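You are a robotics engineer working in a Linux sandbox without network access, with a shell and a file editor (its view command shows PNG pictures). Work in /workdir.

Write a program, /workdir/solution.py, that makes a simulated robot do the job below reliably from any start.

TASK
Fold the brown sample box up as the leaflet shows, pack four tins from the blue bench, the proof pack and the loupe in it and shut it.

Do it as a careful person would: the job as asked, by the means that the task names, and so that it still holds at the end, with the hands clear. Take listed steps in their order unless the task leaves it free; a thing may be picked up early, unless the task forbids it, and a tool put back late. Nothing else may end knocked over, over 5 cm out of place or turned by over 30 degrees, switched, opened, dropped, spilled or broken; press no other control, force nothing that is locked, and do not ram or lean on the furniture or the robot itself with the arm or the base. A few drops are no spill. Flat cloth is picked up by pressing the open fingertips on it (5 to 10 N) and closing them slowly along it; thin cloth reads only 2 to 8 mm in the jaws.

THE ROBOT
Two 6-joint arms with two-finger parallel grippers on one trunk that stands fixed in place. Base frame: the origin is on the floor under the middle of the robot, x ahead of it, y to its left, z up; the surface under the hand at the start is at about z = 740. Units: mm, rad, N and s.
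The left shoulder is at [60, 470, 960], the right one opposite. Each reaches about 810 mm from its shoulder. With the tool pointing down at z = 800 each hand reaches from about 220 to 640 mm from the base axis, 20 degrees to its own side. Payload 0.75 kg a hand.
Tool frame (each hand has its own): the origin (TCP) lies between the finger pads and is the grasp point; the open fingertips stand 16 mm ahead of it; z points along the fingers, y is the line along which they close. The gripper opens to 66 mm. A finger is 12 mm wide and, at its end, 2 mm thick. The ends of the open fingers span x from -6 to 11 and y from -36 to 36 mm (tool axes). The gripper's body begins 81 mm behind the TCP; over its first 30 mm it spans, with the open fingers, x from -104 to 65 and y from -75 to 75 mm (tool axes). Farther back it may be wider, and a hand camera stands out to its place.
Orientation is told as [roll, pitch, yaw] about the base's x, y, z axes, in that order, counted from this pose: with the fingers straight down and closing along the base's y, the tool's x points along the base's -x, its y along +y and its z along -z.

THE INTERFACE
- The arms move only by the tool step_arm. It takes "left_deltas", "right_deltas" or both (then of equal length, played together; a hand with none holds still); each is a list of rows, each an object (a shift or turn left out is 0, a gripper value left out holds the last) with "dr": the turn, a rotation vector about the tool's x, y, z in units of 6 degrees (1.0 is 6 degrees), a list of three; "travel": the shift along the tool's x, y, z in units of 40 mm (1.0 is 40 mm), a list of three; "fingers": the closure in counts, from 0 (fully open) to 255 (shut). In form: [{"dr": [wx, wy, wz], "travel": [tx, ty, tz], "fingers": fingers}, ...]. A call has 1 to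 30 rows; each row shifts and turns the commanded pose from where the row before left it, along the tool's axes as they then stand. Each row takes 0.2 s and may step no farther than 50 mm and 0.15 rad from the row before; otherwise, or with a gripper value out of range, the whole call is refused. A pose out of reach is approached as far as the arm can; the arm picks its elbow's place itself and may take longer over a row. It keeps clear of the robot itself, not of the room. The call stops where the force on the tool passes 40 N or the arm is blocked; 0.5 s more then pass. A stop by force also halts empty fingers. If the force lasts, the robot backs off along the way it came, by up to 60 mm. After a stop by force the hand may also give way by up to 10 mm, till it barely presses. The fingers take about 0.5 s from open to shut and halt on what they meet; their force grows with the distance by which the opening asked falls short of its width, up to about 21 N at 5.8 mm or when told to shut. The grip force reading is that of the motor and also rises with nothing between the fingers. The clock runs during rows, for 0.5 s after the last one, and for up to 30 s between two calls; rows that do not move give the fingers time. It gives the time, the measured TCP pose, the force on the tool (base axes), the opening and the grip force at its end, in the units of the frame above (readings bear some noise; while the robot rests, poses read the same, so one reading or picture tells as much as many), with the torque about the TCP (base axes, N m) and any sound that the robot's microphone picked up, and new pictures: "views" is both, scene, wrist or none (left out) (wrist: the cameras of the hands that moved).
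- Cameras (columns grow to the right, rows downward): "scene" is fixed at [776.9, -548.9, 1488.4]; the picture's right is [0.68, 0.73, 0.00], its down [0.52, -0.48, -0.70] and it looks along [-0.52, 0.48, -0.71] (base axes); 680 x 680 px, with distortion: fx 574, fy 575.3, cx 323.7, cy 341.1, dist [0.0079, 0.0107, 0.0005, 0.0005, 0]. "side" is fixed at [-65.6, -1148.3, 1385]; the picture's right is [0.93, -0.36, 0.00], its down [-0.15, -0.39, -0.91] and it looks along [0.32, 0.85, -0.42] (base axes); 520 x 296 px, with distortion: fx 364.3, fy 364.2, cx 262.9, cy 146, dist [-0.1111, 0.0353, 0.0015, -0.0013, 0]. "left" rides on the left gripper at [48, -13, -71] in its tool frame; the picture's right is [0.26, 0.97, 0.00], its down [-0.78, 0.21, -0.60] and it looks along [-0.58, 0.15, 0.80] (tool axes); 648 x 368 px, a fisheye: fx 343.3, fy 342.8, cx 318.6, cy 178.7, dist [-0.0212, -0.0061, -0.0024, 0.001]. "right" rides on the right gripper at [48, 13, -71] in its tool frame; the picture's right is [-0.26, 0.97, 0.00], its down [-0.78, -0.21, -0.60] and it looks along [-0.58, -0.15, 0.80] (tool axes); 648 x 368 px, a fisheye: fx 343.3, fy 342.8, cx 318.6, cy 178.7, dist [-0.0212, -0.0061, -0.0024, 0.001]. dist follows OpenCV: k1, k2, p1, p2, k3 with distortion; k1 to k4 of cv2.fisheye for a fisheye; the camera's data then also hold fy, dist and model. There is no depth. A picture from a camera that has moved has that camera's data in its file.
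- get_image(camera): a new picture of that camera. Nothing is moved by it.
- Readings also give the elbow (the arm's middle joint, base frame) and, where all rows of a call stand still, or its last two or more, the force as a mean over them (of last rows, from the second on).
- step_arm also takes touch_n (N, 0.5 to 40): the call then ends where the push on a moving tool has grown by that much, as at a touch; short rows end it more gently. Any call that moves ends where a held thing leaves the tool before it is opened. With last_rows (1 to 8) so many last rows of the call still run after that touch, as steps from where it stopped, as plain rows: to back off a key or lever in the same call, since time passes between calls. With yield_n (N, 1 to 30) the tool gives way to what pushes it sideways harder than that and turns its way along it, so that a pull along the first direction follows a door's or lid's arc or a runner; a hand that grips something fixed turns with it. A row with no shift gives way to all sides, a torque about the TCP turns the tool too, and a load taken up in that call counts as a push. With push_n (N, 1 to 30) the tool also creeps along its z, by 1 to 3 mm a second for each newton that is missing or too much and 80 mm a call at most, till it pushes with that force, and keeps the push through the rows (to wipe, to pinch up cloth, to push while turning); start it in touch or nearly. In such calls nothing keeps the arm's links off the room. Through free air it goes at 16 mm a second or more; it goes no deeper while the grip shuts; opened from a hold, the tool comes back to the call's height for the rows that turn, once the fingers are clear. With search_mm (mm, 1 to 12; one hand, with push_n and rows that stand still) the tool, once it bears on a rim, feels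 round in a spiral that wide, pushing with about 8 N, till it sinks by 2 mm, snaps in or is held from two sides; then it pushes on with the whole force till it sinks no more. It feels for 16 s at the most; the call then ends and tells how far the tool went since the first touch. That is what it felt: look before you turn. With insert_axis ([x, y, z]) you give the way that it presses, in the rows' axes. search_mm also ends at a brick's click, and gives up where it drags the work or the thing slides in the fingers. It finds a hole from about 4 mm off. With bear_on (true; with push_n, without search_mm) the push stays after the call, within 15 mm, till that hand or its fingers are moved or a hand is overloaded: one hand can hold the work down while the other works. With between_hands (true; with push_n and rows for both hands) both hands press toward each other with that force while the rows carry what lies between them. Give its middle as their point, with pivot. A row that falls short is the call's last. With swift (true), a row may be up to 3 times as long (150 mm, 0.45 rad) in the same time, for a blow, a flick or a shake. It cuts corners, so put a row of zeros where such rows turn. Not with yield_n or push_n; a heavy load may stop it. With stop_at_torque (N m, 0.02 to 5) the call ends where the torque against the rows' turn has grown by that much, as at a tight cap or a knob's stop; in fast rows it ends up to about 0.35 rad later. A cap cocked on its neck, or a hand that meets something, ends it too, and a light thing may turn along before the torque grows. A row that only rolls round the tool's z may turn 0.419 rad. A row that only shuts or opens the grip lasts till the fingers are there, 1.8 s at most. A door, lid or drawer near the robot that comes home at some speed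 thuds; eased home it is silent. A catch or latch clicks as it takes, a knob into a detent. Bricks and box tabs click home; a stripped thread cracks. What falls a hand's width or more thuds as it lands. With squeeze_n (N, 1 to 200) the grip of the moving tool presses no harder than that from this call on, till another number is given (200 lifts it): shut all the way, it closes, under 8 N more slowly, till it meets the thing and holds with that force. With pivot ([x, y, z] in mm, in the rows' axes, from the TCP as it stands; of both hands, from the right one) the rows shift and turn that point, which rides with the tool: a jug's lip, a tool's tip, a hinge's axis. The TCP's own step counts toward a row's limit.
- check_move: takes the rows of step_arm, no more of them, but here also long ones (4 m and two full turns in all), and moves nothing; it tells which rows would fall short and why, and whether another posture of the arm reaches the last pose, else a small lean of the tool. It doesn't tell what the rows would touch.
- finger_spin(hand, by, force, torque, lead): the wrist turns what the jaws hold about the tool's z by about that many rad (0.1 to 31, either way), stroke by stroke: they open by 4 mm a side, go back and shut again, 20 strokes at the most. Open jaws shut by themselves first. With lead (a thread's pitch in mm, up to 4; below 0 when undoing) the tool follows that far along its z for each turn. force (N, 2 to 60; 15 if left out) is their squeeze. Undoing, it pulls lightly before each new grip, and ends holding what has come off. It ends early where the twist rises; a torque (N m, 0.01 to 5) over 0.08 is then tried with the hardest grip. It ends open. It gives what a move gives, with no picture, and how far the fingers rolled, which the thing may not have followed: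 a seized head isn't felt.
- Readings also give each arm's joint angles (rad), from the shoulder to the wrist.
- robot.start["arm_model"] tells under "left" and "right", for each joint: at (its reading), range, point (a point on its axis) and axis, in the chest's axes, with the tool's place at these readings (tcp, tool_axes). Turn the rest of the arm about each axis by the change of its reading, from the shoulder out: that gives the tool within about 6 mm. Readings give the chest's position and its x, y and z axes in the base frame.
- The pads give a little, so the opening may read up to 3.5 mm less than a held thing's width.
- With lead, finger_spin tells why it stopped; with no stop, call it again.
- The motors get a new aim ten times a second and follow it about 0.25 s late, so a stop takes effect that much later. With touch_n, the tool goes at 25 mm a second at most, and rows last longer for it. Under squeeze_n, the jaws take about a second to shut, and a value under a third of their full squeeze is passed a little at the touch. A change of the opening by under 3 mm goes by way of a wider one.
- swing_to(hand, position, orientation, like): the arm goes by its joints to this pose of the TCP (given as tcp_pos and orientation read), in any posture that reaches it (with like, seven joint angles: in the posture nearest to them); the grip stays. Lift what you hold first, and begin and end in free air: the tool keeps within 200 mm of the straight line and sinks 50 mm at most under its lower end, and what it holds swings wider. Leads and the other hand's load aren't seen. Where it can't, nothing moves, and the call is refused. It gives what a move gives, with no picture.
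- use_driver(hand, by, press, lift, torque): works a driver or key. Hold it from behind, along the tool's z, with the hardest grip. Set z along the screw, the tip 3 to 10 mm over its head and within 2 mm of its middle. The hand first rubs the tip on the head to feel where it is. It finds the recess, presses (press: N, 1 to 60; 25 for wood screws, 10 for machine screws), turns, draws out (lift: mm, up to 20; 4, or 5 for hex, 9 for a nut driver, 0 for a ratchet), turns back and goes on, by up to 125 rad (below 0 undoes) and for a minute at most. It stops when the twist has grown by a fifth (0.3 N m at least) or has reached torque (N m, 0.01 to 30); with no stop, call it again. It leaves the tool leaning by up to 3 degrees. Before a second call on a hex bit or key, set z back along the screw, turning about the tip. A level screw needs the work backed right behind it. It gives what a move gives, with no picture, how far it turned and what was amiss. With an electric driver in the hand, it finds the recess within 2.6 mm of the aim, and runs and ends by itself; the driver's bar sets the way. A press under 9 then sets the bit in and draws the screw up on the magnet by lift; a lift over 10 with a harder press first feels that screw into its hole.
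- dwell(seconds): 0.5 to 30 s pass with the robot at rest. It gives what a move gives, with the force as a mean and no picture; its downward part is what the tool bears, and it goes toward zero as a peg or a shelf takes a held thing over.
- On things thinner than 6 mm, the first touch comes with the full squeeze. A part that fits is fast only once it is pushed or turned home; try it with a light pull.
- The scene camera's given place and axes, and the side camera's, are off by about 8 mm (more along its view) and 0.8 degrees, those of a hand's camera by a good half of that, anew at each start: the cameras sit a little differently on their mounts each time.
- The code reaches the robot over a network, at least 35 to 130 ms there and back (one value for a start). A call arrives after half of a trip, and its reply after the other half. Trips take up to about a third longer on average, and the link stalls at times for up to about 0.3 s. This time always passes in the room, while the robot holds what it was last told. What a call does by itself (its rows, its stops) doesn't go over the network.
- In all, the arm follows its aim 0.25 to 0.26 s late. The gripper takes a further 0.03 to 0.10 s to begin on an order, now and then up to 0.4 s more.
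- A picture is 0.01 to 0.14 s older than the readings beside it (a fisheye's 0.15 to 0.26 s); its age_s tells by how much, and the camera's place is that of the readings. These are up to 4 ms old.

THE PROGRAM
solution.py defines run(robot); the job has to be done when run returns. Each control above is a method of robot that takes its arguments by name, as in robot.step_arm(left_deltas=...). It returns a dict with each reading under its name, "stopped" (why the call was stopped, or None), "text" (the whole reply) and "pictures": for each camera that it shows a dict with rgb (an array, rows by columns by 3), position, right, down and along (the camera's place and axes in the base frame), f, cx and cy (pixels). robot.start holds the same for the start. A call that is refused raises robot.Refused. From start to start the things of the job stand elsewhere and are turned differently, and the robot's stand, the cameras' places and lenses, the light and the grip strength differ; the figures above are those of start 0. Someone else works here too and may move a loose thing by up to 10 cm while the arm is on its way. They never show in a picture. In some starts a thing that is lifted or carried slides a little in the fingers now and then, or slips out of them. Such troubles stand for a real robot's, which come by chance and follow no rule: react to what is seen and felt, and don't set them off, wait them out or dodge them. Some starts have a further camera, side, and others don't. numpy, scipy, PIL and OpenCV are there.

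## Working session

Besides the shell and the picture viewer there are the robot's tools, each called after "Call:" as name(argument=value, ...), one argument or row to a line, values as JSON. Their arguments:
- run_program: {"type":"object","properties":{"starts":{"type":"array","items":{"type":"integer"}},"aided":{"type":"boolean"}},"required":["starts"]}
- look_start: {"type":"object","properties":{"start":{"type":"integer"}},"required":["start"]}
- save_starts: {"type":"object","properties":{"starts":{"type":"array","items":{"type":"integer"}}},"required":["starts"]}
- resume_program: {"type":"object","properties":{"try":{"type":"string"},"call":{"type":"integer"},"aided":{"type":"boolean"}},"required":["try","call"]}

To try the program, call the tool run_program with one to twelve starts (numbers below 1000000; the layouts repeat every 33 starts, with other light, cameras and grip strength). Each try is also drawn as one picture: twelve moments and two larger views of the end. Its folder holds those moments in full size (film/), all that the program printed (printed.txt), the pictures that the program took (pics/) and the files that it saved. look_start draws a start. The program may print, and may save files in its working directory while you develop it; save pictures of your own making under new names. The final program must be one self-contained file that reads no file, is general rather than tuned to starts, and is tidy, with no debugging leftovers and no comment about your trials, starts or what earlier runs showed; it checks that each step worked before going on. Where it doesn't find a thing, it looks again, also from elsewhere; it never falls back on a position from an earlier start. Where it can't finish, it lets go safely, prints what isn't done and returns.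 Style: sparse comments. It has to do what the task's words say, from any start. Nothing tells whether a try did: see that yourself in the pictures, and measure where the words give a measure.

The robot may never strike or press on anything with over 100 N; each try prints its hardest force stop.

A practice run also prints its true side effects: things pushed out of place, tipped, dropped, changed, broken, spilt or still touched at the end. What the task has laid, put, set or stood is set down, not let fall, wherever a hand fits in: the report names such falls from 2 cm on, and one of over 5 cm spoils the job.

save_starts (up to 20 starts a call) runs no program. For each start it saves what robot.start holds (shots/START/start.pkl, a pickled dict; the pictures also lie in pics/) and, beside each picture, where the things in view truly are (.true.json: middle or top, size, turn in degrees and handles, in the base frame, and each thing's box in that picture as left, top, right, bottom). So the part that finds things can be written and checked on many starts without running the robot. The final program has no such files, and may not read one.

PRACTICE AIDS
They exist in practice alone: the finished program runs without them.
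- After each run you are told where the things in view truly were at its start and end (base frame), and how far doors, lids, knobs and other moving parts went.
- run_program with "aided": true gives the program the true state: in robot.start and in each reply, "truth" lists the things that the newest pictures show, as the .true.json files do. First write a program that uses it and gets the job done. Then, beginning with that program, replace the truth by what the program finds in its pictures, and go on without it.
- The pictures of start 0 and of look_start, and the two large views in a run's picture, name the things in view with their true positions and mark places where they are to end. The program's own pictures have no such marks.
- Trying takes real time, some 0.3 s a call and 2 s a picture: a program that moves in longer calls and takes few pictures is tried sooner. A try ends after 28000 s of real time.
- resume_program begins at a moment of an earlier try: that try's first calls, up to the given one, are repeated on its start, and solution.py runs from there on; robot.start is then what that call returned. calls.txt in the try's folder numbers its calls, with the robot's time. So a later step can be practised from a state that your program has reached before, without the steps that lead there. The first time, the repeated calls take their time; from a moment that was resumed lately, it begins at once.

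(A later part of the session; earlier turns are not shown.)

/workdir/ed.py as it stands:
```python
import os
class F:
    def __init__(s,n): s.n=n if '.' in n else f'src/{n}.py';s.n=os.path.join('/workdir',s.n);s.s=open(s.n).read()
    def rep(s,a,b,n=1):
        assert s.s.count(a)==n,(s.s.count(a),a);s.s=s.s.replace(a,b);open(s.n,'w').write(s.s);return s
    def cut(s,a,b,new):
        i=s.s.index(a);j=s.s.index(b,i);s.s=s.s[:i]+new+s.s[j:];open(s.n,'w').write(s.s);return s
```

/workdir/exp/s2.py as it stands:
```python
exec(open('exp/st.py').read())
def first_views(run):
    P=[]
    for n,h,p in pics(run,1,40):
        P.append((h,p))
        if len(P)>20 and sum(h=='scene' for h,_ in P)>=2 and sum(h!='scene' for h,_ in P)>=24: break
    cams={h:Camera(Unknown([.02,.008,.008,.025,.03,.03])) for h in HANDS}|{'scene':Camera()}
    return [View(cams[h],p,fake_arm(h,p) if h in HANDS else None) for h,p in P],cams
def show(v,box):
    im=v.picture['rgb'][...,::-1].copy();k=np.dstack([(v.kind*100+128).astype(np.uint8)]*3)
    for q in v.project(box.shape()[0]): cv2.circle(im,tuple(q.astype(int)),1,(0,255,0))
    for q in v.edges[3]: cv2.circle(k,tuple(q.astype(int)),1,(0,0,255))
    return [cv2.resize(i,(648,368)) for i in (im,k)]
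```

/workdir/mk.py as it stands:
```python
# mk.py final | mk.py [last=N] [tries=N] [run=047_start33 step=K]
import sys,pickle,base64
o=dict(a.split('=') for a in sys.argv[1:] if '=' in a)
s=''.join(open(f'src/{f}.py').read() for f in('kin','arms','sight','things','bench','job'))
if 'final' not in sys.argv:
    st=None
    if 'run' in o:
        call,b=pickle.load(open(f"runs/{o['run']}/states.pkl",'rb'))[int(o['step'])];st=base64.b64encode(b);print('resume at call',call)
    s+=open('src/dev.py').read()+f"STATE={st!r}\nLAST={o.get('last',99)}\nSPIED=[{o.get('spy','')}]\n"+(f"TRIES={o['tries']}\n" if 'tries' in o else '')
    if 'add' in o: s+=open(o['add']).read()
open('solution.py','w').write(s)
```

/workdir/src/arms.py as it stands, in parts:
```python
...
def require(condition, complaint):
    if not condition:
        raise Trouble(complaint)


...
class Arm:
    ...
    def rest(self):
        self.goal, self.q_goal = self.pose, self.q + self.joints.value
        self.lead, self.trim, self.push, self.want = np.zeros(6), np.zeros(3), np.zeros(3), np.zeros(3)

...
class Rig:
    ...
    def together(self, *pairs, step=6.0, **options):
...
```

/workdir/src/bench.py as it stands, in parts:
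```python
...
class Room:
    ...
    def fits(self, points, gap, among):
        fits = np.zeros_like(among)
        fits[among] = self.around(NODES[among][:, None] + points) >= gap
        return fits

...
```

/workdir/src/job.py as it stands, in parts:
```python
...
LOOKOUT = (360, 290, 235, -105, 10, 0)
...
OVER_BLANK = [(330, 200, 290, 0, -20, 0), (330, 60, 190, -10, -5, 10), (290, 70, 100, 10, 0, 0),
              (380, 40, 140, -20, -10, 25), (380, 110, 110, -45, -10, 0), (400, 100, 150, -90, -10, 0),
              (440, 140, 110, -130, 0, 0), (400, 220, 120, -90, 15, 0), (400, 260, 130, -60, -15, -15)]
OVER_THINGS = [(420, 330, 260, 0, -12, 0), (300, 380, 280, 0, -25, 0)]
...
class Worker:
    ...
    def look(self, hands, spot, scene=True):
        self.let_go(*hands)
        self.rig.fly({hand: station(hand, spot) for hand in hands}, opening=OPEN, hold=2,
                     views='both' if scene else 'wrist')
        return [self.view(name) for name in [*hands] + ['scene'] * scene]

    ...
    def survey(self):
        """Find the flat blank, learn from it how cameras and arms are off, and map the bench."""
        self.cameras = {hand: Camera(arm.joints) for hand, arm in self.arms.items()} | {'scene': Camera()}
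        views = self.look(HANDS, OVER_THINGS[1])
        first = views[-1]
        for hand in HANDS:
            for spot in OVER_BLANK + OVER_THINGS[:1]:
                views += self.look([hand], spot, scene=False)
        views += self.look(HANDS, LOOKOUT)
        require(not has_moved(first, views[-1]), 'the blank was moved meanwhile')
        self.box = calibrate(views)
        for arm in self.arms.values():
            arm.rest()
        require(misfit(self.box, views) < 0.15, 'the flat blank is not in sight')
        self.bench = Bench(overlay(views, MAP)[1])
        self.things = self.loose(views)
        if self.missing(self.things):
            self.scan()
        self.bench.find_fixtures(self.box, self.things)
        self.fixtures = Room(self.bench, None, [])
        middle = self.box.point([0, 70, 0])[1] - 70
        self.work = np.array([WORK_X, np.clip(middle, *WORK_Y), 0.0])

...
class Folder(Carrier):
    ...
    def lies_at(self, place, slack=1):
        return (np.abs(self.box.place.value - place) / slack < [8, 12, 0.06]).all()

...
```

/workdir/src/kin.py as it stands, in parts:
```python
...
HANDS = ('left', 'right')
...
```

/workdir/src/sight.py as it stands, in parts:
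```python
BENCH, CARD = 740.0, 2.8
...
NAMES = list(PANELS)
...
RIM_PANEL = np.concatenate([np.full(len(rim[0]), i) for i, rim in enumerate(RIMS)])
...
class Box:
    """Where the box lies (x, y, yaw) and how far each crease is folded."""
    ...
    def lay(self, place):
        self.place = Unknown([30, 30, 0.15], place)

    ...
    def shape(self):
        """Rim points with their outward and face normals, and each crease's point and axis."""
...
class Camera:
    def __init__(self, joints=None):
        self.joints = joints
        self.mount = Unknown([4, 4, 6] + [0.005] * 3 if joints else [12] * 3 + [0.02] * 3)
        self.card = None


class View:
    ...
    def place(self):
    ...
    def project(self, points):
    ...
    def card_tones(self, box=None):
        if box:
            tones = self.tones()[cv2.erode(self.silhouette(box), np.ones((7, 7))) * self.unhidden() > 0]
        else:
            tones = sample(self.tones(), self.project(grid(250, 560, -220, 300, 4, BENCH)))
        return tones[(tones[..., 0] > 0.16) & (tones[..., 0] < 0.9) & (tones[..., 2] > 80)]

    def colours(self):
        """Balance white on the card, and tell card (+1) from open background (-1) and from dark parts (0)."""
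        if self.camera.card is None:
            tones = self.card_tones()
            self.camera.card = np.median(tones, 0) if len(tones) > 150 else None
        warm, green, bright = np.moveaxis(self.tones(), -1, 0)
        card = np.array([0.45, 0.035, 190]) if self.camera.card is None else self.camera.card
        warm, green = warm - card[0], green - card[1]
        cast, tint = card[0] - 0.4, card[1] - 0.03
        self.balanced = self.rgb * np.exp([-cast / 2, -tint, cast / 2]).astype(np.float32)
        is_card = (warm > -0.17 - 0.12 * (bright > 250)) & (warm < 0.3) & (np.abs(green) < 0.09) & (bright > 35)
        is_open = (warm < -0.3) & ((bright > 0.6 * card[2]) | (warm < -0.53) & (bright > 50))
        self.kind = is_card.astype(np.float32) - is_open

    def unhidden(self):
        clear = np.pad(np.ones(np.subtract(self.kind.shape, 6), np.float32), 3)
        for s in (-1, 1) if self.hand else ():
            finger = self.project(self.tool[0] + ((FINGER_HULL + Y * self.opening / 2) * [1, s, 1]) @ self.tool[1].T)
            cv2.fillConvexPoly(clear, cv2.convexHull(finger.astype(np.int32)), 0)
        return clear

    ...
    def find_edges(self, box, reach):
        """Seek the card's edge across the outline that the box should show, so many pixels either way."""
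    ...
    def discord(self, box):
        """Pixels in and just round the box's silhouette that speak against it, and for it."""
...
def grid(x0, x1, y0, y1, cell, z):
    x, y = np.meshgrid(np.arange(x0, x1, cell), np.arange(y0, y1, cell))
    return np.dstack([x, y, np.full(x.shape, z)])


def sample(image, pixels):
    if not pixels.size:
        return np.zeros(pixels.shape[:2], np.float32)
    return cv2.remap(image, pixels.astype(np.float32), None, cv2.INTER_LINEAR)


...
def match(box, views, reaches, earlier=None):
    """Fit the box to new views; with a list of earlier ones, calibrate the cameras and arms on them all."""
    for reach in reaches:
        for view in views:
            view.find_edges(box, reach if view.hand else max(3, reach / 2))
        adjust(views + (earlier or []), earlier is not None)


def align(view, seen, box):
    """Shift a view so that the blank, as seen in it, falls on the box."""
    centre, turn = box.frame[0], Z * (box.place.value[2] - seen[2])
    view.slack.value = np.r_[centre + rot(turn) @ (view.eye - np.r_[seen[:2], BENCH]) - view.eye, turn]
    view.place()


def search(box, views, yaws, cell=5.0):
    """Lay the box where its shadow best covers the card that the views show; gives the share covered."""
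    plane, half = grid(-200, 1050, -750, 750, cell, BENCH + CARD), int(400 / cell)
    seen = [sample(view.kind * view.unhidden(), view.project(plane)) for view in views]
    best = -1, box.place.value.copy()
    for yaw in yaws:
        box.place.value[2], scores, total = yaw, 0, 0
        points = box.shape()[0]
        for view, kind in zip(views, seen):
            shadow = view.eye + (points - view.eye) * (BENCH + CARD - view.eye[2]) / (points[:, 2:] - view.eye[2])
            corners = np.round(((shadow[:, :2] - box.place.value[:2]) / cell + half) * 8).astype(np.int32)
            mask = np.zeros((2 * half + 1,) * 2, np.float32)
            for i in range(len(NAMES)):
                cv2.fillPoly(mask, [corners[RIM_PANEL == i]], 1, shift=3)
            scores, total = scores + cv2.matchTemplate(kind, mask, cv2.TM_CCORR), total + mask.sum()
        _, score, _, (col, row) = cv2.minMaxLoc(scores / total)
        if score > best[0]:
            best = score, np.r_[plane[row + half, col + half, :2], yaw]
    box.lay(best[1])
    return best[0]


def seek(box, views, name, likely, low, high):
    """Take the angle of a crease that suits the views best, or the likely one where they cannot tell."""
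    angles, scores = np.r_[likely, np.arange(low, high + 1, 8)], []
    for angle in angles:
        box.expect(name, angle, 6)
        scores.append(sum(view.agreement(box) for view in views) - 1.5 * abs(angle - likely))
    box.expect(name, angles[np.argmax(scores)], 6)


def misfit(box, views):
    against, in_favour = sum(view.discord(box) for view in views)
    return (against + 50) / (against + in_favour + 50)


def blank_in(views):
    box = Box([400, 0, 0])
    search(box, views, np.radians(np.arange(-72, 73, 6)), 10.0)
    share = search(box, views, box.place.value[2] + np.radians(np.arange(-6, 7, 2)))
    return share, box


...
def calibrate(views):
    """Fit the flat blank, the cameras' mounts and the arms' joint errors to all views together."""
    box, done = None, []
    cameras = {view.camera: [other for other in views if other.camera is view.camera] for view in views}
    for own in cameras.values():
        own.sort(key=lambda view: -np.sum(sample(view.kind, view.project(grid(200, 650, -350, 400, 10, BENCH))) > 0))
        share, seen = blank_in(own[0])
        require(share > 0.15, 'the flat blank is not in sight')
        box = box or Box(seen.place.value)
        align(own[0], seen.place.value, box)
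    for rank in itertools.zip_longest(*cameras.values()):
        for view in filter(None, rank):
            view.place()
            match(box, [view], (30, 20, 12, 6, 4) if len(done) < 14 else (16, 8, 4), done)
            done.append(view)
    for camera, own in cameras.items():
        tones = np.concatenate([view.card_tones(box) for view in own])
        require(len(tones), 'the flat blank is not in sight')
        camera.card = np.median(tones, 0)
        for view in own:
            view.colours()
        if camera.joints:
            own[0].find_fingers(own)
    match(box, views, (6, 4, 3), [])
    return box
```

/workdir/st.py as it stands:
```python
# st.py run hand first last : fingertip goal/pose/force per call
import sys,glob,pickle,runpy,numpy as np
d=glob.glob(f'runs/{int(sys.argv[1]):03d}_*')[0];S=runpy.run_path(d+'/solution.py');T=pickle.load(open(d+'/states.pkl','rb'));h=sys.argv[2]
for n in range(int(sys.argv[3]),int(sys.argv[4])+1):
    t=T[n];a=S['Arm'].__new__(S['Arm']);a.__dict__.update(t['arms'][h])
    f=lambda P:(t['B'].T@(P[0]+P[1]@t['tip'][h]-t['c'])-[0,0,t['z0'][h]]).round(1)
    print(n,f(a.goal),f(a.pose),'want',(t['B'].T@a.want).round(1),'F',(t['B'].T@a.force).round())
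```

```bash
cd /workdir && python3 - <<'E'
from ed import F
f=F('sight')
f.cut("def search(box","def seek",'''def search(box, views, turns, within=1000.0, cell=5.0):
    """Lay the box where its shadow best covers the card that the views show; gives the share covered."""
    plane, half = grid(-200, 1050, -750, 750, cell, BENCH + CARD), int(400 / cell)
    seen = [sample(view.kind * view.unhidden(), view.project(plane)) for view in views]
    best = -1, box.place.value.copy()
    allowed = np.linalg.norm(plane[half:-half, half:-half, :2] - best[1][:2], axis=-1) < within
    for yaw in best[1][2] + np.radians(turns):
        box.place.value[2], scores, total = yaw, 0, 1
        points = box.shape()[0]
        for view, kind in zip(views, seen):
            shadow = view.eye + (points - view.eye) * (BENCH + CARD - view.eye[2]) / (points[:, 2:] - view.eye[2])
            corners = np.round(((shadow[:, :2] - box.place.value[:2]) / cell + half) * 8).astype(np.int32)
            mask = np.zeros((2 * half + 1,) * 2, np.float32)
            for i in range(len(NAMES)):
                cv2.fillPoly(mask, [corners[RIM_PANEL == i]], 1, shift=3)
            scores, total = scores + cv2.matchTemplate(kind, mask, cv2.TM_CCORR), total + mask.sum()
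        _, score, _, (col, row) = cv2.minMaxLoc(np.where(allowed, scores / total, -1))
        if score > best[0]:
            best = score, np.r_[plane[row + half, col + half, :2], yaw]
    box.lay(best[1])
    return best[0]


''')
f.cut("def blank_in(views):","    for rank in itertools",'''def blank_in(view, about):
    box = Box(about.place.value)
    return search(box, [view], np.arange(-12, 13, 2), 70), box


def has_moved(before, after, about):
    share, box = blank_in(after, about)
    match(box, [after], (20, 12, 6, 4))
    last = box.place.value.copy()
    before.slack = after.slack
    before.place()
    match(box, [before], (20, 12, 6, 4))
    shifted = (np.abs(box.place.value - last) > [5, 5, 0.03]).any()
    return share > 0.3 and (shifted or misfit(box, [before]) > misfit(box, [after]) + 0.15)


def balance(own, box=None):
    tones = np.concatenate([view.card_tones(box) for view in own])
    require(len(tones), 'the flat blank is not in sight')
    own[0].camera.card = np.median(tones, 0)
    for view in own:
        view.colours()


def calibrate(views):
    """Fit the flat blank, the cameras' mounts and the arms' joint errors to all views together."""
    box, done = Box([420, -40, 0]), []
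    cameras = {view.camera: [other for other in views if other.camera is view.camera] for view in views}
    for own in cameras.values():
        balance(own)
    search(box, views, np.arange(-90, 91, 6), cell=10.0)
    for own in cameras.values():
        balance(own, box)
        own.sort(key=lambda view: -np.sum(sample(view.unhidden(), view.project(box.shape()[0][None]))))
        share, seen = blank_in(own[0], box)
        require(share > 0.15, 'the flat blank is not in sight')
        align(own[0], seen.place.value, box)
''')
f.rep('''        tones = np.concatenate([view.card_tones(box) for view in own])
        require(len(tones), 'the flat blank is not in sight')
        camera.card = np.median(tones, 0)
        for view in own:
            view.colours()
        if camera''','''        balance(own, box)
        if camera''')
f.rep('''            tones = sample(self.tones(), self.project(grid(250, 560, -220, 300, 4, BENCH)))
''','''            tones = sample(self.tones() * self.unhidden()[..., None], self.project(grid(300, 560, -200, 300, 4, BENCH)))
''')
f.rep('''        if self.camera.card is None:
            tones = self.card_tones()
            self.camera.card = np.median(tones, 0) if len(tones) > 150 else None
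''','')
f.rep('''        card = np.array([0.45, 0.035, 190]) if self.camera.card is None else self.camera.card
''','''        card = self.camera.card
''')
f.rep("self.card = None","self.card = np.array([0.45, 0.035, 190])")
E
cat > /tmp/t1.py <<'E'
import time
runs=sorted(os.path.basename(r) for r in glob.glob('runs/*') if os.path.basename(r)[:3] in('046','047','050','051','055'))
def one(r):
    V,cams=first_views(r);t=time.time()
    try: box=calibrate(V)
    except Trouble as e: return r+' '+str(e)
    S=[v for v in V if not v.hand]
    return '%s n%d mis %.3f worst %.2f %s %.0fs %s'%(r[:3]+r[9:],len(V),misfit(box,V),max(misfit(box,[v]) for v in V if sum(v.discord(box))>1500),(box.place.value*[1,1,57.3]).round(),time.time()-t,len(S)>1 and has_moved(S[0],S[1],box))
for r in runs[int(sys.argv[1])::2]: print(one(r),flush=True)
E
cat exp/s2.py /tmp/t1.py > /tmp/a.py; (OMP_NUM_THREADS=1 python3 - 0 < /tmp/a.py > /tmp/o0 2>&1 &  OMP_NUM_THREADS=1 python3 - 1 < /tmp/a.py > /tmp/o1 2>&1; wait); cat /tmp/o0 /tmp/o1 | sort
```

```text
04633 n25 mis 0.001 worst 0.02 [358. -96. -16.] 11s False
04634 n25 mis 0.000 worst 0.02 [ 368. -138.   -0.] 12s False
04635 n25 mis 0.016 worst 0.09 [ 408. -153.   13.] 13s False
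04636 n25 mis 0.007 worst 0.08 [ 396. -103.   -8.] 13s False
04637 n25 mis 0.018 worst 0.08 [479. -74.  17.] 13s False
04638 n25 mis 0.016 worst 0.09 [344.  69. -27.] 12s False
04639 n25 mis 0.006 worst 0.03 [395.  64. -11.] 13s False
04640 n25 mis 0.017 worst 0.08 [403. -22.  16.] 12s False
04641 n25 mis 0.011 worst 0.06 [432.  30.  -2.] 13s False
04642 n25 mis 0.011 worst 0.06 [406.  25. -34.] 13s False
04643 n25 mis 0.010 worst 0.16 [437.  19.  30.] 15s False
04744 n26 mis 0.001 worst 0.02 [426. -22.  12.] 16s False
04745 n26 mis 0.024 worst 0.10 [403.  66.  -3.] 16s False
04746 n26 mis 0.026 worst 0.35 [414. -54.  16.] 15s False
04749 n26 mis 0.028 worst 0.14 [424. -82.  -4.] 14s False
04753 n26 mis 0.012 worst 0.05 [470. -26.  -7.] 13s False
04757 n26 mis 0.001 worst 0.02 [362. -66.  -2.] 13s False
05055 n26 mis 0.002 worst 0.03 [ 356. -173.   -9.] 12s False
05060 n26 mis 0.061 worst 0.25 [420.  89.   0.] 15s False
05071 n26 mis 0.023 worst 0.10 [344.  67. -27.] 14s False
05074 n26 mis 0.024 worst 0.13 [432.  33.  -1.] 12s False
05078 n26 mis 0.023 worst 0.33 [403.  64.  -3.] 14s False
05090 n26 mis 0.013 worst 0.06 [362. -66.  -2.] 14s False
05160 n26 mis 0.061 worst 0.25 [420.  89.   0.] 14s False
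05171 n26 mis 0.023 worst 0.10 [344.  67. -27.] 14s False
05178 n26 mis 0.023 worst 0.33 [404.  64.  -4.] 15s False
05190 n26 mis 0.014 worst 0.06 [362. -66.  -2.] 15s False
055100 n26 mis 0.004 worst 0.04 [ 367. -138.   -0.] 15s False
055101 n26 mis 0.010 worst 0.09 [ 406. -154.   13.] 14s False
055103 n26 mis 0.066 worst 0.29 [479. -73.  17.] 15s False
055105 n26 mis 0.019 worst 0.12 [395.  64. -11.] 14s False
055106 n26 mis 0.035 worst 0.23 [401. -22.  16.] 14s False
055_start102 the flat blank is not in sight
```

```bash
cd /workdir && cat exp/s2.py - > /tmp/a.py <<'E'
V,cams=first_views('055_start102')
box=Box([420,-40,0])
C={c:[v for v in V if v.camera is c] for c in cams.values()}
for own in C.values(): balance(own);print(own[0].camera.card)
print(search(box, V, np.arange(-90, 91, 6), cell=10.0),box.place.value)
ims=[]
for own in C.values():
    balance(own,box);print(own[0].camera.card)
    own.sort(key=lambda view: -np.sum(sample(view.unhidden(), view.project(box.shape()[0][None]))))
    s,b=blank_in(own[0],box);print(s,b.place.value);own[0].find_edges(b,6);ims.append(np.hstack(show(own[0],b)))
cv2.imwrite('view/a.png',cv2.resize(np.vstack(ims),None,fx=.7,fy=.7))
E
python3 - < /tmp/a.py
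```

```text
[  0.44475588   0.04909233 216.24109   ]
[  0.52144754   0.03324352 182.77147   ]
[  0.5341493    0.04028594 162.01181   ]
0.2618095278739929 [390.         -70.          -0.20943951]
[  0.45152473   0.04873204 213.04382   ]
0.024025920778512955 [435. -20.   0.]
[  0.47361898   0.03695178 213.19295   ]
0.7827771306037903 [395.         -70.          -0.13962634]
[  0.543015     0.04012489 158.88564   ]
0.7810567617416382 [405.         -95.          -0.13962634]
```

View /workdir/view/a.png

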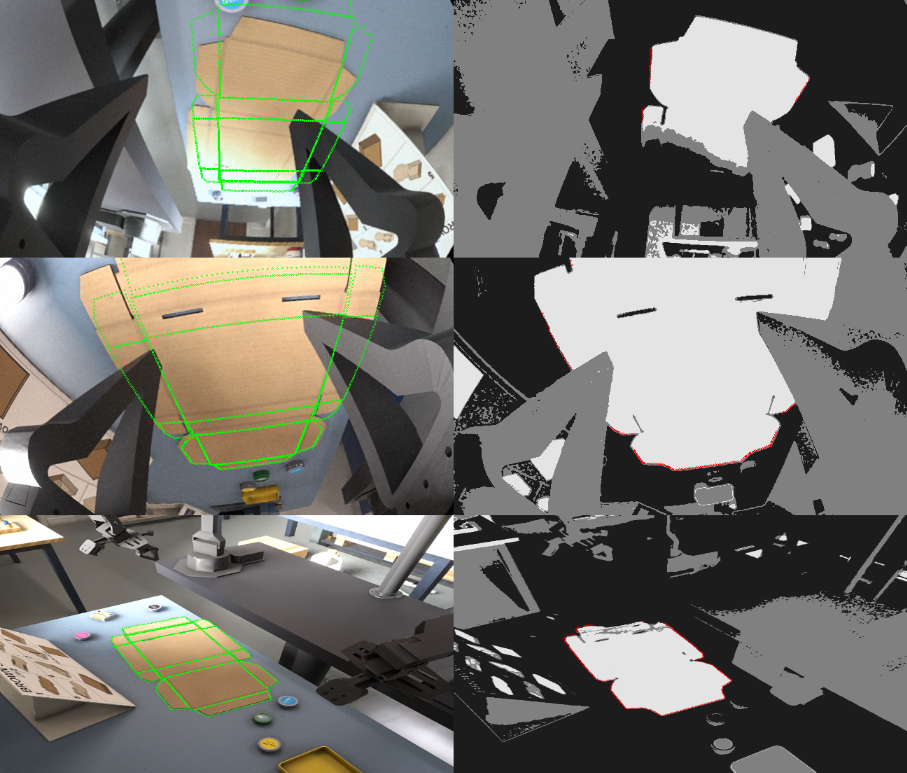

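```bash
cd /workdir && python3 - <<'E'
from ed import F
f=F('sight')
f.rep("""        is_open = (warm < -0.3) & ((bright > 0.6 * card[2]) | (warm < -0.53) & (bright > 50))
""","""        is_open = (warm < -0.3) & (self.rgb[..., 0] < 243) & ((bright > 0.6 * card[2]) | (warm < -0.53) & (bright > 50))
""")
f.rep('''Balance white on the card, and tell card (+1) from open background (-1) and from dark parts (0).''','''Balance white on the card, and tell card (+1) from open background (-1) and from dark parts or glare (0).''')
f.rep('''        share, seen = blank_in(own[0], box)
        require(share > 0.15, 'the flat blank is not in sight')
        align(own[0], seen.place.value, box)
''','''        fits = {view: blank_in(view, box) for view in own[:5]}
        own[:5] = sorted(fits, key=lambda view: -fits[view][0])
        align(own[0], fits[own[0]][1].place.value, box)
''')
E
cat exp/s2.py /tmp/t1.py > /tmp/a.py; cp /tmp/t1.py exp/t1.py; (OMP_NUM_THREADS=1 python3 - 0 < /tmp/a.py > /tmp/o0 2>&1 &  OMP_NUM_THREADS=1 python3 - 1 < /tmp/a.py > /tmp/o1 2>&1; wait); cat /tmp/o0 /tmp/o1 | sort
```

```text
04633 n25 mis 0.001 worst 0.02 [358. -96. -16.] 15s False
04634 n25 mis 0.000 worst 0.02 [ 368. -138.   -0.] 15s False
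04635 n25 mis 0.016 worst 0.09 [ 408. -153.   13.] 14s False
04636 n25 mis 0.007 worst 0.08 [ 396. -103.   -8.] 14s False
04637 n25 mis 0.012 worst 0.08 [479. -74.  17.] 13s False
04638 n25 mis 0.016 worst 0.09 [344.  69. -27.] 13s False
04639 n25 mis 0.006 worst 0.03 [395.  64. -11.] 12s False
04640 n25 mis 0.017 worst 0.08 [403. -22.  16.] 13s False
04641 n25 mis 0.011 worst 0.06 [432.  30.  -2.] 13s False
04642 n25 mis 0.010 worst 0.06 [406.  25. -34.] 13s False
04643 n25 mis 0.010 worst 0.16 [437.  19.  30.] 13s False
04744 n26 mis 0.001 worst 0.02 [426. -22.  12.] 15s False
04745 n26 mis 0.025 worst 0.10 [403.  67.  -3.] 15s False
04746 n26 mis 0.026 worst 0.35 [414. -54.  17.] 16s False
04749 n26 mis 0.028 worst 0.14 [425. -82.  -4.] 15s False
04753 n26 mis 0.011 worst 0.05 [470. -26.  -7.] 15s False
04757 n26 mis 0.001 worst 0.02 [362. -66.  -2.] 14s False
05055 n26 mis 0.002 worst 0.03 [ 356. -173.   -9.] 13s False
05060 n26 mis 0.050 worst 0.19 [419.  89.   0.] 12s False
05071 n26 mis 0.016 worst 0.08 [344.  67. -27.] 14s False
05074 n26 mis 0.024 worst 0.14 [432.  33.  -1.] 16s False
05078 n26 mis 0.023 worst 0.33 [403.  65.  -3.] 16s False
05090 n26 mis 0.013 worst 0.06 [362. -66.  -2.] 16s False
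05160 n26 mis 0.049 worst 0.19 [420.  89.   0.] 14s False
05171 n26 mis 0.017 worst 0.08 [344.  67. -27.] 16s False
05178 n26 mis 0.023 worst 0.33 [404.  65.  -3.] 16s False
05190 n26 mis 0.014 worst 0.06 [362. -66.  -2.] 17s False
055100 n26 mis 0.004 worst 0.04 [ 367. -138.   -0.] 16s False
055101 n26 mis 0.004 worst 0.07 [ 406. -154.   13.] 15s False
055102 n26 mis 0.023 worst 0.14 [ 396. -101.   -7.] 14s False
055103 n26 mis 0.026 worst 0.11 [479. -73.  17.] 15s False
055105 n26 mis 0.019 worst 0.12 [395.  64. -11.] 15s False
055106 n26 mis 0.035 worst 0.23 [401. -22.  16.] 15s False
```

```bash
cd /workdir && cat exp/s2.py - > /tmp/a.py <<'E'
ims=[]
for r in '047_start46','051_start78','055_start106','051_start60':
    V,cams=first_views(r);box=calibrate(V)
    v=max((v for v in V if sum(v.discord(box))>1500),key=lambda v:misfit(box,[v]));ims.append(np.hstack(show(v,box)));print(v.camera.card)
cv2.imwrite('view/a.png',cv2.resize(np.vstack(ims),None,fx=.6,fy=.6))
E
python3 - < /tmp/a.py
```

```text
[  0.53428984   0.03725076 166.66425   ]
[  0.5295782    0.02995062 141.64389   ]
[  0.48724937   0.0509119  173.7295    ]
[  0.30824184   0.05861413 252.8312    ]
```

View /workdir/view/a.png

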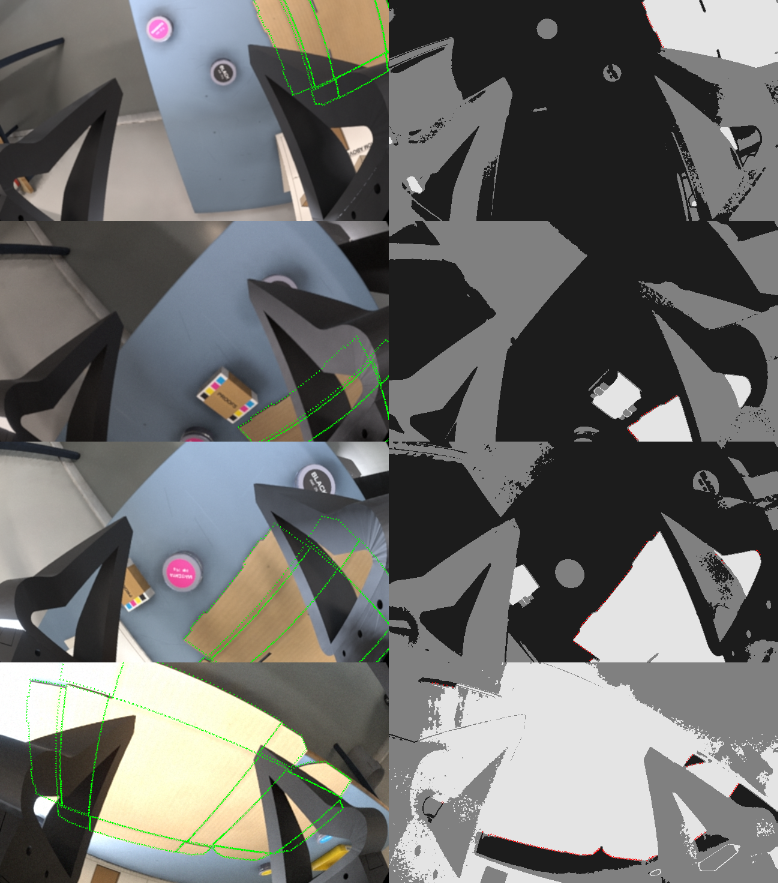

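```bash
cd /workdir && python3 - <<'E'
from ed import F
f=F('sight')
f.rep("        self.kind = is_card.astype(np.float32) - is_open\n","        self.kind = (is_card.astype(np.float32) - is_open) * self.unhidden()\n")
f.rep("np.subtract(self.kind.shape, 6)","np.subtract(self.rgb.shape[:2], 6)")
f.rep("sample(view.kind * view.unhidden(), view","sample(view.kind, view")
f.rep("    own[0].camera.card = np.median(tones, 0)\n","    own[0].camera.card = np.median(tones[tones[:, 2] <= max(245, np.percentile(tones[:, 2], 5))], 0)\n")
j=F('job')
j.rep("""        views = self.look(HANDS, OVER_THINGS[1])
        first = views[-1]
        for hand in HANDS:
            for spot in OVER_BLANK + OVER_THINGS[:1]:
                views += self.look([hand], spot, scene=False)
        views += self.look(HANDS, LOOKOUT)
        require(not has_moved(first, views[-1]), 'the blank was moved meanwhile')
        self.box = calibrate(views)
        for arm in self.arms.values():
            arm.rest()
""","""        views = self.look(HANDS, OVER_THINGS[1])
        first = views[-1]
        for hand in HANDS:
            for spot in OVER_BLANK + OVER_THINGS[:1]:
                views += self.look([hand], spot, scene=False)
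        views += self.look(HANDS, LOOKOUT)
        self.box = calibrate(views)
        for arm in self.arms.values():
            arm.rest()
        require(not has_moved(first, views[-1], self.box), 'the blank was moved meanwhile')
""")
E
cat exp/s2.py exp/t1.py > /tmp/a.py; (OMP_NUM_THREADS=1 python3 - 0 < /tmp/a.py > /tmp/o0 2>&1 &  OMP_NUM_THREADS=1 python3 - 1 < /tmp/a.py > /tmp/o1 2>&1; wait); cat /tmp/o0 /tmp/o1 | sort | awk '{print $1,$4,$6,$7,$8,$9,$10,$NF}' | paste - - ; grep -l "moved meanwhile" runs/*/log.txt
```

```text
04633 0.001 0.03 [358. -96. -16.] 15s False	04634 0.000 0.03 [ 368. -138. 0.] False
04635 0.001 0.01 [ 408. -154. 13.] False	04636 0.001 0.03 [ 396. -103. -8.] False
04637 0.005 0.06 [479. -74. 17.] 14s False	04638 0.005 0.09 [344. 70. -27.] 15s False
04639 0.001 0.02 [395. 64. -11.] 15s False	04640 0.003 0.06 [403. -22. 16.] 14s False
04641 0.007 0.07 [432. 30. -2.] 15s False	04642 0.000 0.03 [406. 25. -34.] 15s False
04643 0.009 0.16 [437. 18. 30.] 15s False	04744 0.001 0.03 [426. -22. 12.] 17s False
04745 0.011 0.11 [403. 67. -3.] 17s False	04746 0.001 0.03 [414. -55. 16.] 17s False
04749 0.016 0.14 [425. -82. -4.] 14s False	04753 0.003 0.04 [470. -26. -7.] 15s False
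04757 0.000 0.02 [362. -66. -2.] 17s False	05055 0.000 0.03 [ 356. -173. -9.] False
05060 0.008 0.11 [419. 90. -0.] 17s False	05071 0.001 0.03 [344. 67. -27.] 17s False
05074 0.020 0.16 [432. 33. -2.] 17s False	05078 0.001 0.03 [403. 65. -3.] 18s False
05090 0.000 0.03 [362. -66. -2.] 17s False	05160 0.008 0.12 [420. 90. 0.] 17s False
05171 0.001 0.03 [344. 67. -27.] 18s False	05178 0.001 0.03 [404. 65. -3.] 18s False
05190 0.000 0.03 [362. -66. -2.] 18s False	055100 0.002 0.04 [ 367. -138. -0.] False
055101 0.001 0.03 [ 406. -155. 13.] False	055102 0.013 0.13 [ 396. -101. -7.] False
055103 0.019 0.16 [479. -73. 17.] 16s False	055105 0.004 0.06 [395. 65. -11.] 16s False
055106 0.002 0.03 [401. -22. 16.] 16s False	
runs/055_start106/log.txt
```

```bash
cd /workdir && python3 - <<'E'
from ed import F
j=F('job')
j.rep("""        self.cameras = {hand: Camera(arm.joints) for hand, arm in self.arms.items()} | {'scene': Camera()}
""","""        self.cameras = {'scene': Camera()}
        for hand, arm in self.arms.items():
            self.cameras[hand], arm.joints.value = Camera(arm.joints), np.zeros(6)
            arm.rest()
""")
j.rep("        self.box = calibrate(views)\n","        earlier, self.box = self.box, calibrate(views)\n")
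j.rep("""        require(not has_moved(first, views[-1], self.box), 'the blank was moved meanwhile')
        require(misfit(self.box, views) < 0.15,""","""        confirmed = earlier and self.lies_at(earlier.place.value, 0.4)
        require(confirmed or not has_moved(first, views[-1], self.box), 'the blank was moved meanwhile')
        require(misfit(self.box, views) < (0.2 if confirmed else 0.06),""")
E
cat all.sh; python3 mk.py && time sh all.sh 2>&1 | tail -40
```

```text
# sh all.sh [mock options]: dry run of all layouts
python3 mock.py $(seq 0 16) $@ > /tmp/m1 2>&1 & python3 mock.py $(seq 17 32) $@ > /tmp/m2 2>&1; wait
cat /tmp/m1 /tmp/m2 | sed 's/[tpl]([^;]*; //g' | tr '\n' ' ' | sed 's/##/\n/g; s/  */ /g' | cut -c1-200

 0 END OK 1082 s ('right', 1, 13)(368,-10,14); ('left', 1, 13)(383,-10,14); l(268,392)>(48,31) n38 h54 t0 19s reach 2:20 17:12 18:14 19:19 | q5 2:15 3:19 11:18 | lim 2:8 3:6 17:7 19:10 | stand 1:17 2:
 1 END OK 1061 s ('right', 1, 13)(375,-10,0); ('left', 1, 13)(383,-10,14); l(292,344)>(48,31) n36 h54 t0 19s reach 17:15 19:20 | q5 2:15 3:19 11:18 | lim 2:10 3:6 19:10 | stand 2:16 3:15 8:14 | hands 
 2 END OK 1051 s ('left', 1, 35)(405,-10,0); ('left', 1, 13)(405,-10,0); l(316,344)>(48,31) n35 h54 t0 19s reach 2:18 17:14 18:15 19:17 | q5 2:9 3:19 11:18 | lim 2:5 3:6 17:6 18:8 19:8 | stand 2:17 3:
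 3 END OK 1005 s ('right', 1, 13)(405,-10,0); t(481,353)>(48,31) n26 h54 t0 18s reach 17:13 18:15 19:14 | q5 2:11 3:19 11:18 | lim 2:8 3:6 17:8 18:8 19:8 | stand 2:17 3:15 8:14 | hands 4:15 9:28 20:8 
 4 END OK 1054 s ('left', 1, 35)(405,-10,0); ('left', 1, 13)(405,-10,0); l(433,379)>(-48,31) n28 h54 t0 20s reach 2:18 17:15 18:15 19:14 | q5 2:9 3:19 11:18 | lim 2:6 3:6 17:8 18:7 19:8 | stand 2:17 3
 5 END OK 977 s ('right', 1, 13)(405,4,0); t(535,429)>(48,31) n29 h54 t0 19s reach 16:13 19:16 | q5 2:10 3:19 11:19 | lim 2:9 3:7 16:7 | stand 2:17 3:16 8:14 | hands 4:14 9:28 20:9 
 6 END OK 980 s ('left', 1, 13)(405,4,0); t(561,471)>(48,31) n32 h54 t0 17s reach 16:13 17:15 18:15 19:15 | q5 2:10 3:19 11:19 | lim 2:10 3:7 16:7 18:9 19:9 | stand 2:17 3:16 8:14 | hands 4:14 9:28 20
 7 END OK 973 s ('left', 1, 13)(405,-10,0); l(323,421)>(48,31) n35 h54 t0 16s reach 17:14 18:15 19:15 | q5 2:9 3:19 11:18 | lim 2:8 3:6 17:8 18:8 19:8 | stand 2:17 3:15 8:14 | hands 4:15 9:28 20:8 
 8 END OK 952 s ('left', 1, 18)(426,4,0); l(685,339)>(56,39) n29 h54 t24 16s reach 15:13 17:15 18:14 | q5 2:12 3:19 11:19 | lim 2:8 3:7 15:7 17:8 18:8 19:8 | stand 3:16 8:14 | hands 4:14 9:28 20:9 
 9 END OK 1001 s ('right', 1, 13)(405,4,0); t(515,409)>(48,31) n28 h54 t0 16s reach 16:13 17:14 18:15 19:13 | q5 2:10 3:19 11:19 | lim 2:9 3:7 16:7 17:8 18:7 19:8 | stand 2:17 3:16 8:14 | hands 4:14 9
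 10 END OK 973 s ('left', 1, 13)(405,4,0); t(309,397)>(48,31) n37 h54 t0 16s reach 16:13 17:19 18:16 19:15 | q5 2:10 3:19 11:19 | lim 2:1 3:7 16:7 17:8 18:7 19:8 | stand 2:17 3:16 8:14 | hands 4:14 9:
 11 END OK 993 s ('left', 1, 13)(405,-10,0); t(501,380)>(48,31) n26 h54 t0 17s reach 1:10 2:12 17:12 18:13 19:13 | q5 2:9 3:19 11:18 | lim 2:8 3:6 18:9 19:9 | stand 2:17 3:15 8:14 | hands 4:15 9:28 20
 12 END OK 1020 s ('left', 1, 13)(408,4,0); t(455,487)>(48,31) n33 h54 t0 19s reach 1:14 15:11 16:13 17:13 18:15 19:15 | q5 2:10 3:19 11:19 | lim 1:7 3:7 15:7 16:7 17:9 18:9 19:9 | stand 2:18 3:16 8:1
 13 END OK 1072 s ('left', -1, 13)(405,-10,0); ('right', 1, 13)(405,-10,0); t(332,360)>(52,39) n38 h54 t12 19s reach 17:16 19:13 | q5 2:11 3:19 11:18 | lim 2:10 3:6 19:9 | stand 2:15 3:15 8:14 | hands
 14 END OK 995 s ('right', 1, 18)(405,-10,0); t(595,328)>(-56,35) n23 h54 t0 17s reach 17:13 18:15 19:17 | q5 2:11 3:19 11:18 | lim 2:9 3:6 17:8 18:8 19:8 | stand 2:17 3:15 8:14 | hands 4:15 9:28 20:8
 15 END OK 996 s ('left', 1, 13)(405,-10,0); l(573,353)>(48,31) n25 h54 t0 17s reach 16:18 17:15 18:14 19:18 | q5 2:9 3:19 11:18 | lim 2:8 3:6 16:10 17:8 18:8 19:8 | stand 2:17 3:15 8:14 | hands 4:15 
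 16 END OK 977 s ('right', 1, 13)(405,-10,0); t(467,363)>(52,39) n27 h85 t12 17s reach 17:11 18:14 19:9 | q5 2:11 3:19 11:18 | lim 2:10 3:6 17:7 18:8 19:7 | stand 2:17 3:15 8:14 | hands 4:15 9:28 20:8
 17 END OK 1023 s ('right', 1, 13)(405,-10,0); l(420,344)>(48,31) n29 h54 t0 18s reach 1:20 17:16 18:15 19:14 | q5 2:11 3:19 11:18 | lim 1:9 2:6 3:6 17:8 18:8 19:8 | stand 2:17 3:15 8:14 | hands 4:15 
 18 END OK 1075 s ('left', 1, 26)(405,-10,0); ('left', 1, 13)(405,-10,0); t(316,344)>(48,31) n35 h54 t0 18s reach 1:18 2:18 17:16 18:16 19:14 | q5 2:9 3:19 11:18 | lim 1:7 2:6 3:6 17:7 18:8 19:8 | sta
 19 END OK 997 s ('right', 1, 13)(405,4,0); t(469,504)>(48,31) n33 h54 t0 19s reach 16:13 18:18 19:16 | q5 2:10 3:19 11:19 | lim 2:9 3:7 16:7 18:10 | stand 2:17 3:16 8:14 | hands 4:14 9:28 20:9 
 20 END OK 1037 s ('right', 1, 26)(405,-10,0); ('left', 1, 13)(405,-10,0); l(389,457)>(-48,35) n33 h54 t0 18s reach 2:18 17:13 18:13 19:14 | q5 2:9 3:19 11:18 | lim 2:6 3:6 17:8 18:8 19:7 | stand 2:17
 21 END OK 972 s ('right', 1, 18)(430,-10,0); t(620,338)>(48,31) n24 h54 t0 16s reach 17:14 18:15 19:16 | q5 2:13 3:19 11:18 | lim 2:7 3:6 17:8 18:8 19:8 | stand 3:15 8:14 | hands 4:15 9:28 20:8 
 22 END OK 1030 s ('right', 1, 13)(405,-10,0); t(300,344)>(-56,35) n36 h54 t0 20s reach 17:16 18:13 19:15 | q5 2:11 3:19 11:18 | lim 1:9 2:6 3:6 17:8 18:8 19:8 | stand 2:17 3:15 8:14 | hands 4:15 9:28
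 23 END OK 1000 s ('right', 1, 13)(405,-10,0); t(543,310)>(48,31) n22 h54 t0 17s reach 17:15 18:13 19:14 | q5 2:11 3:19 11:18 | lim 3:6 17:8 18:8 19:8 | stand 2:17 3:15 8:14 | hands 4:15 9:28 20:8 
 24 END OK 953 s ('left', 1, 13)(405,-10,0); t(270,390)>(48,31) n39 h54 t0 15s reach 2:17 17:13 18:13 19:15 | q5 2:9 3:19 11:18 | lim 2:6 3:6 17:7 18:8 19:8 | stand 2:17 3:15 8:14 | hands 4:15 9:28 20
 25 END OK 977 s ('right', 1, 13)(405,-10,0); t(551,365)>(48,31) n26 h54 t0 16s reach 17:16 18:13 19:14 | q5 2:11 3:19 11:18 | lim 3:6 17:8 18:8 19:9 | stand 2:17 3:15 8:14 | hands 4:15 9:28 20:8 
 26 END OK 1031 s ('left', 1, 26)(430,-10,0); ('right', 1, 18)(430,-10,0); t(475,384)>(48,31) n27 h54 t0 16s reach 2:19 14:15 17:14 18:14 19:14 | q5 2:13 3:19 11:18 | lim 2:6 3:6 17:8 18:8 19:8 | stan
 27 END OK 1022 s ('left', 1, 18)(428,4,0); l(578,505)>(-48,31) n34 h54 t0 17s reach 17:15 18:18 19:15 | q5 2:12 3:19 11:19 | lim 2:8 3:7 15:7 17:8 18:8 19:8 | stand 3:16 8:14 | hands 4:14 9:28 20:9 
 28 END OK 1051 s ('right', 1, 35)(430,4,0); ('left', 1, 18)(430,4,0); l(357,448)>(48,31) n34 h54 t0 18s reach 2:16 16:13 17:14 18:15 19:15 | q5 2:13 3:19 11:19 | lim 2:5 3:7 16:7 17:8 18:8 19:8 | sta
 29 END OK 1021 s ('right', 1, 13)(405,-10,0); t(452,344)>(48,31) n27 h54 t0 18s reach 17:17 18:15 19:13 | q5 2:11 3:19 11:18 | lim 3:6 17:8 18:8 19:8 | stand 2:17 3:15 8:14 | hands 4:15 9:28 20:8 
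 30 END OK 1035 s ('left', -1, 13)(394,-10,0); ('left', 1, 13)(394,-10,7); t(381,362)>(48,31) n32 h54 t0 18s reach 17:14 18:15 19:14 | q5 2:12 3:19 11:18 | lim 2:9 3:6 19:10 | stand 2:12 3:15 8:14 | h
 31 END OK 978 s ('left', 1, 13)(394,-10,7); t(295,361)>(48,31) n37 h54 t0 17s reach 15:17 17:12 19:13 | q5 2:12 3:19 11:18 | lim 3:6 19:10 | stand 2:16 3:15 8:14 | hands 4:15 9:28 20:8 
 32 END OK 996 s ('left', 1, 13)(405,4,0); t(589,435)>(48,31) n30 h54 t0 17s reach 16:13 17:13 18:15 19:18 | q5 2:10 3:19 11:19 | lim 2:5 3:7 16:6 17:8 18:8 19:8 | stand 2:17 3:16 8:14 | hands 4:14 9:
real	5m2.804s
user	9m1.470s
sys	0m22.055s
```

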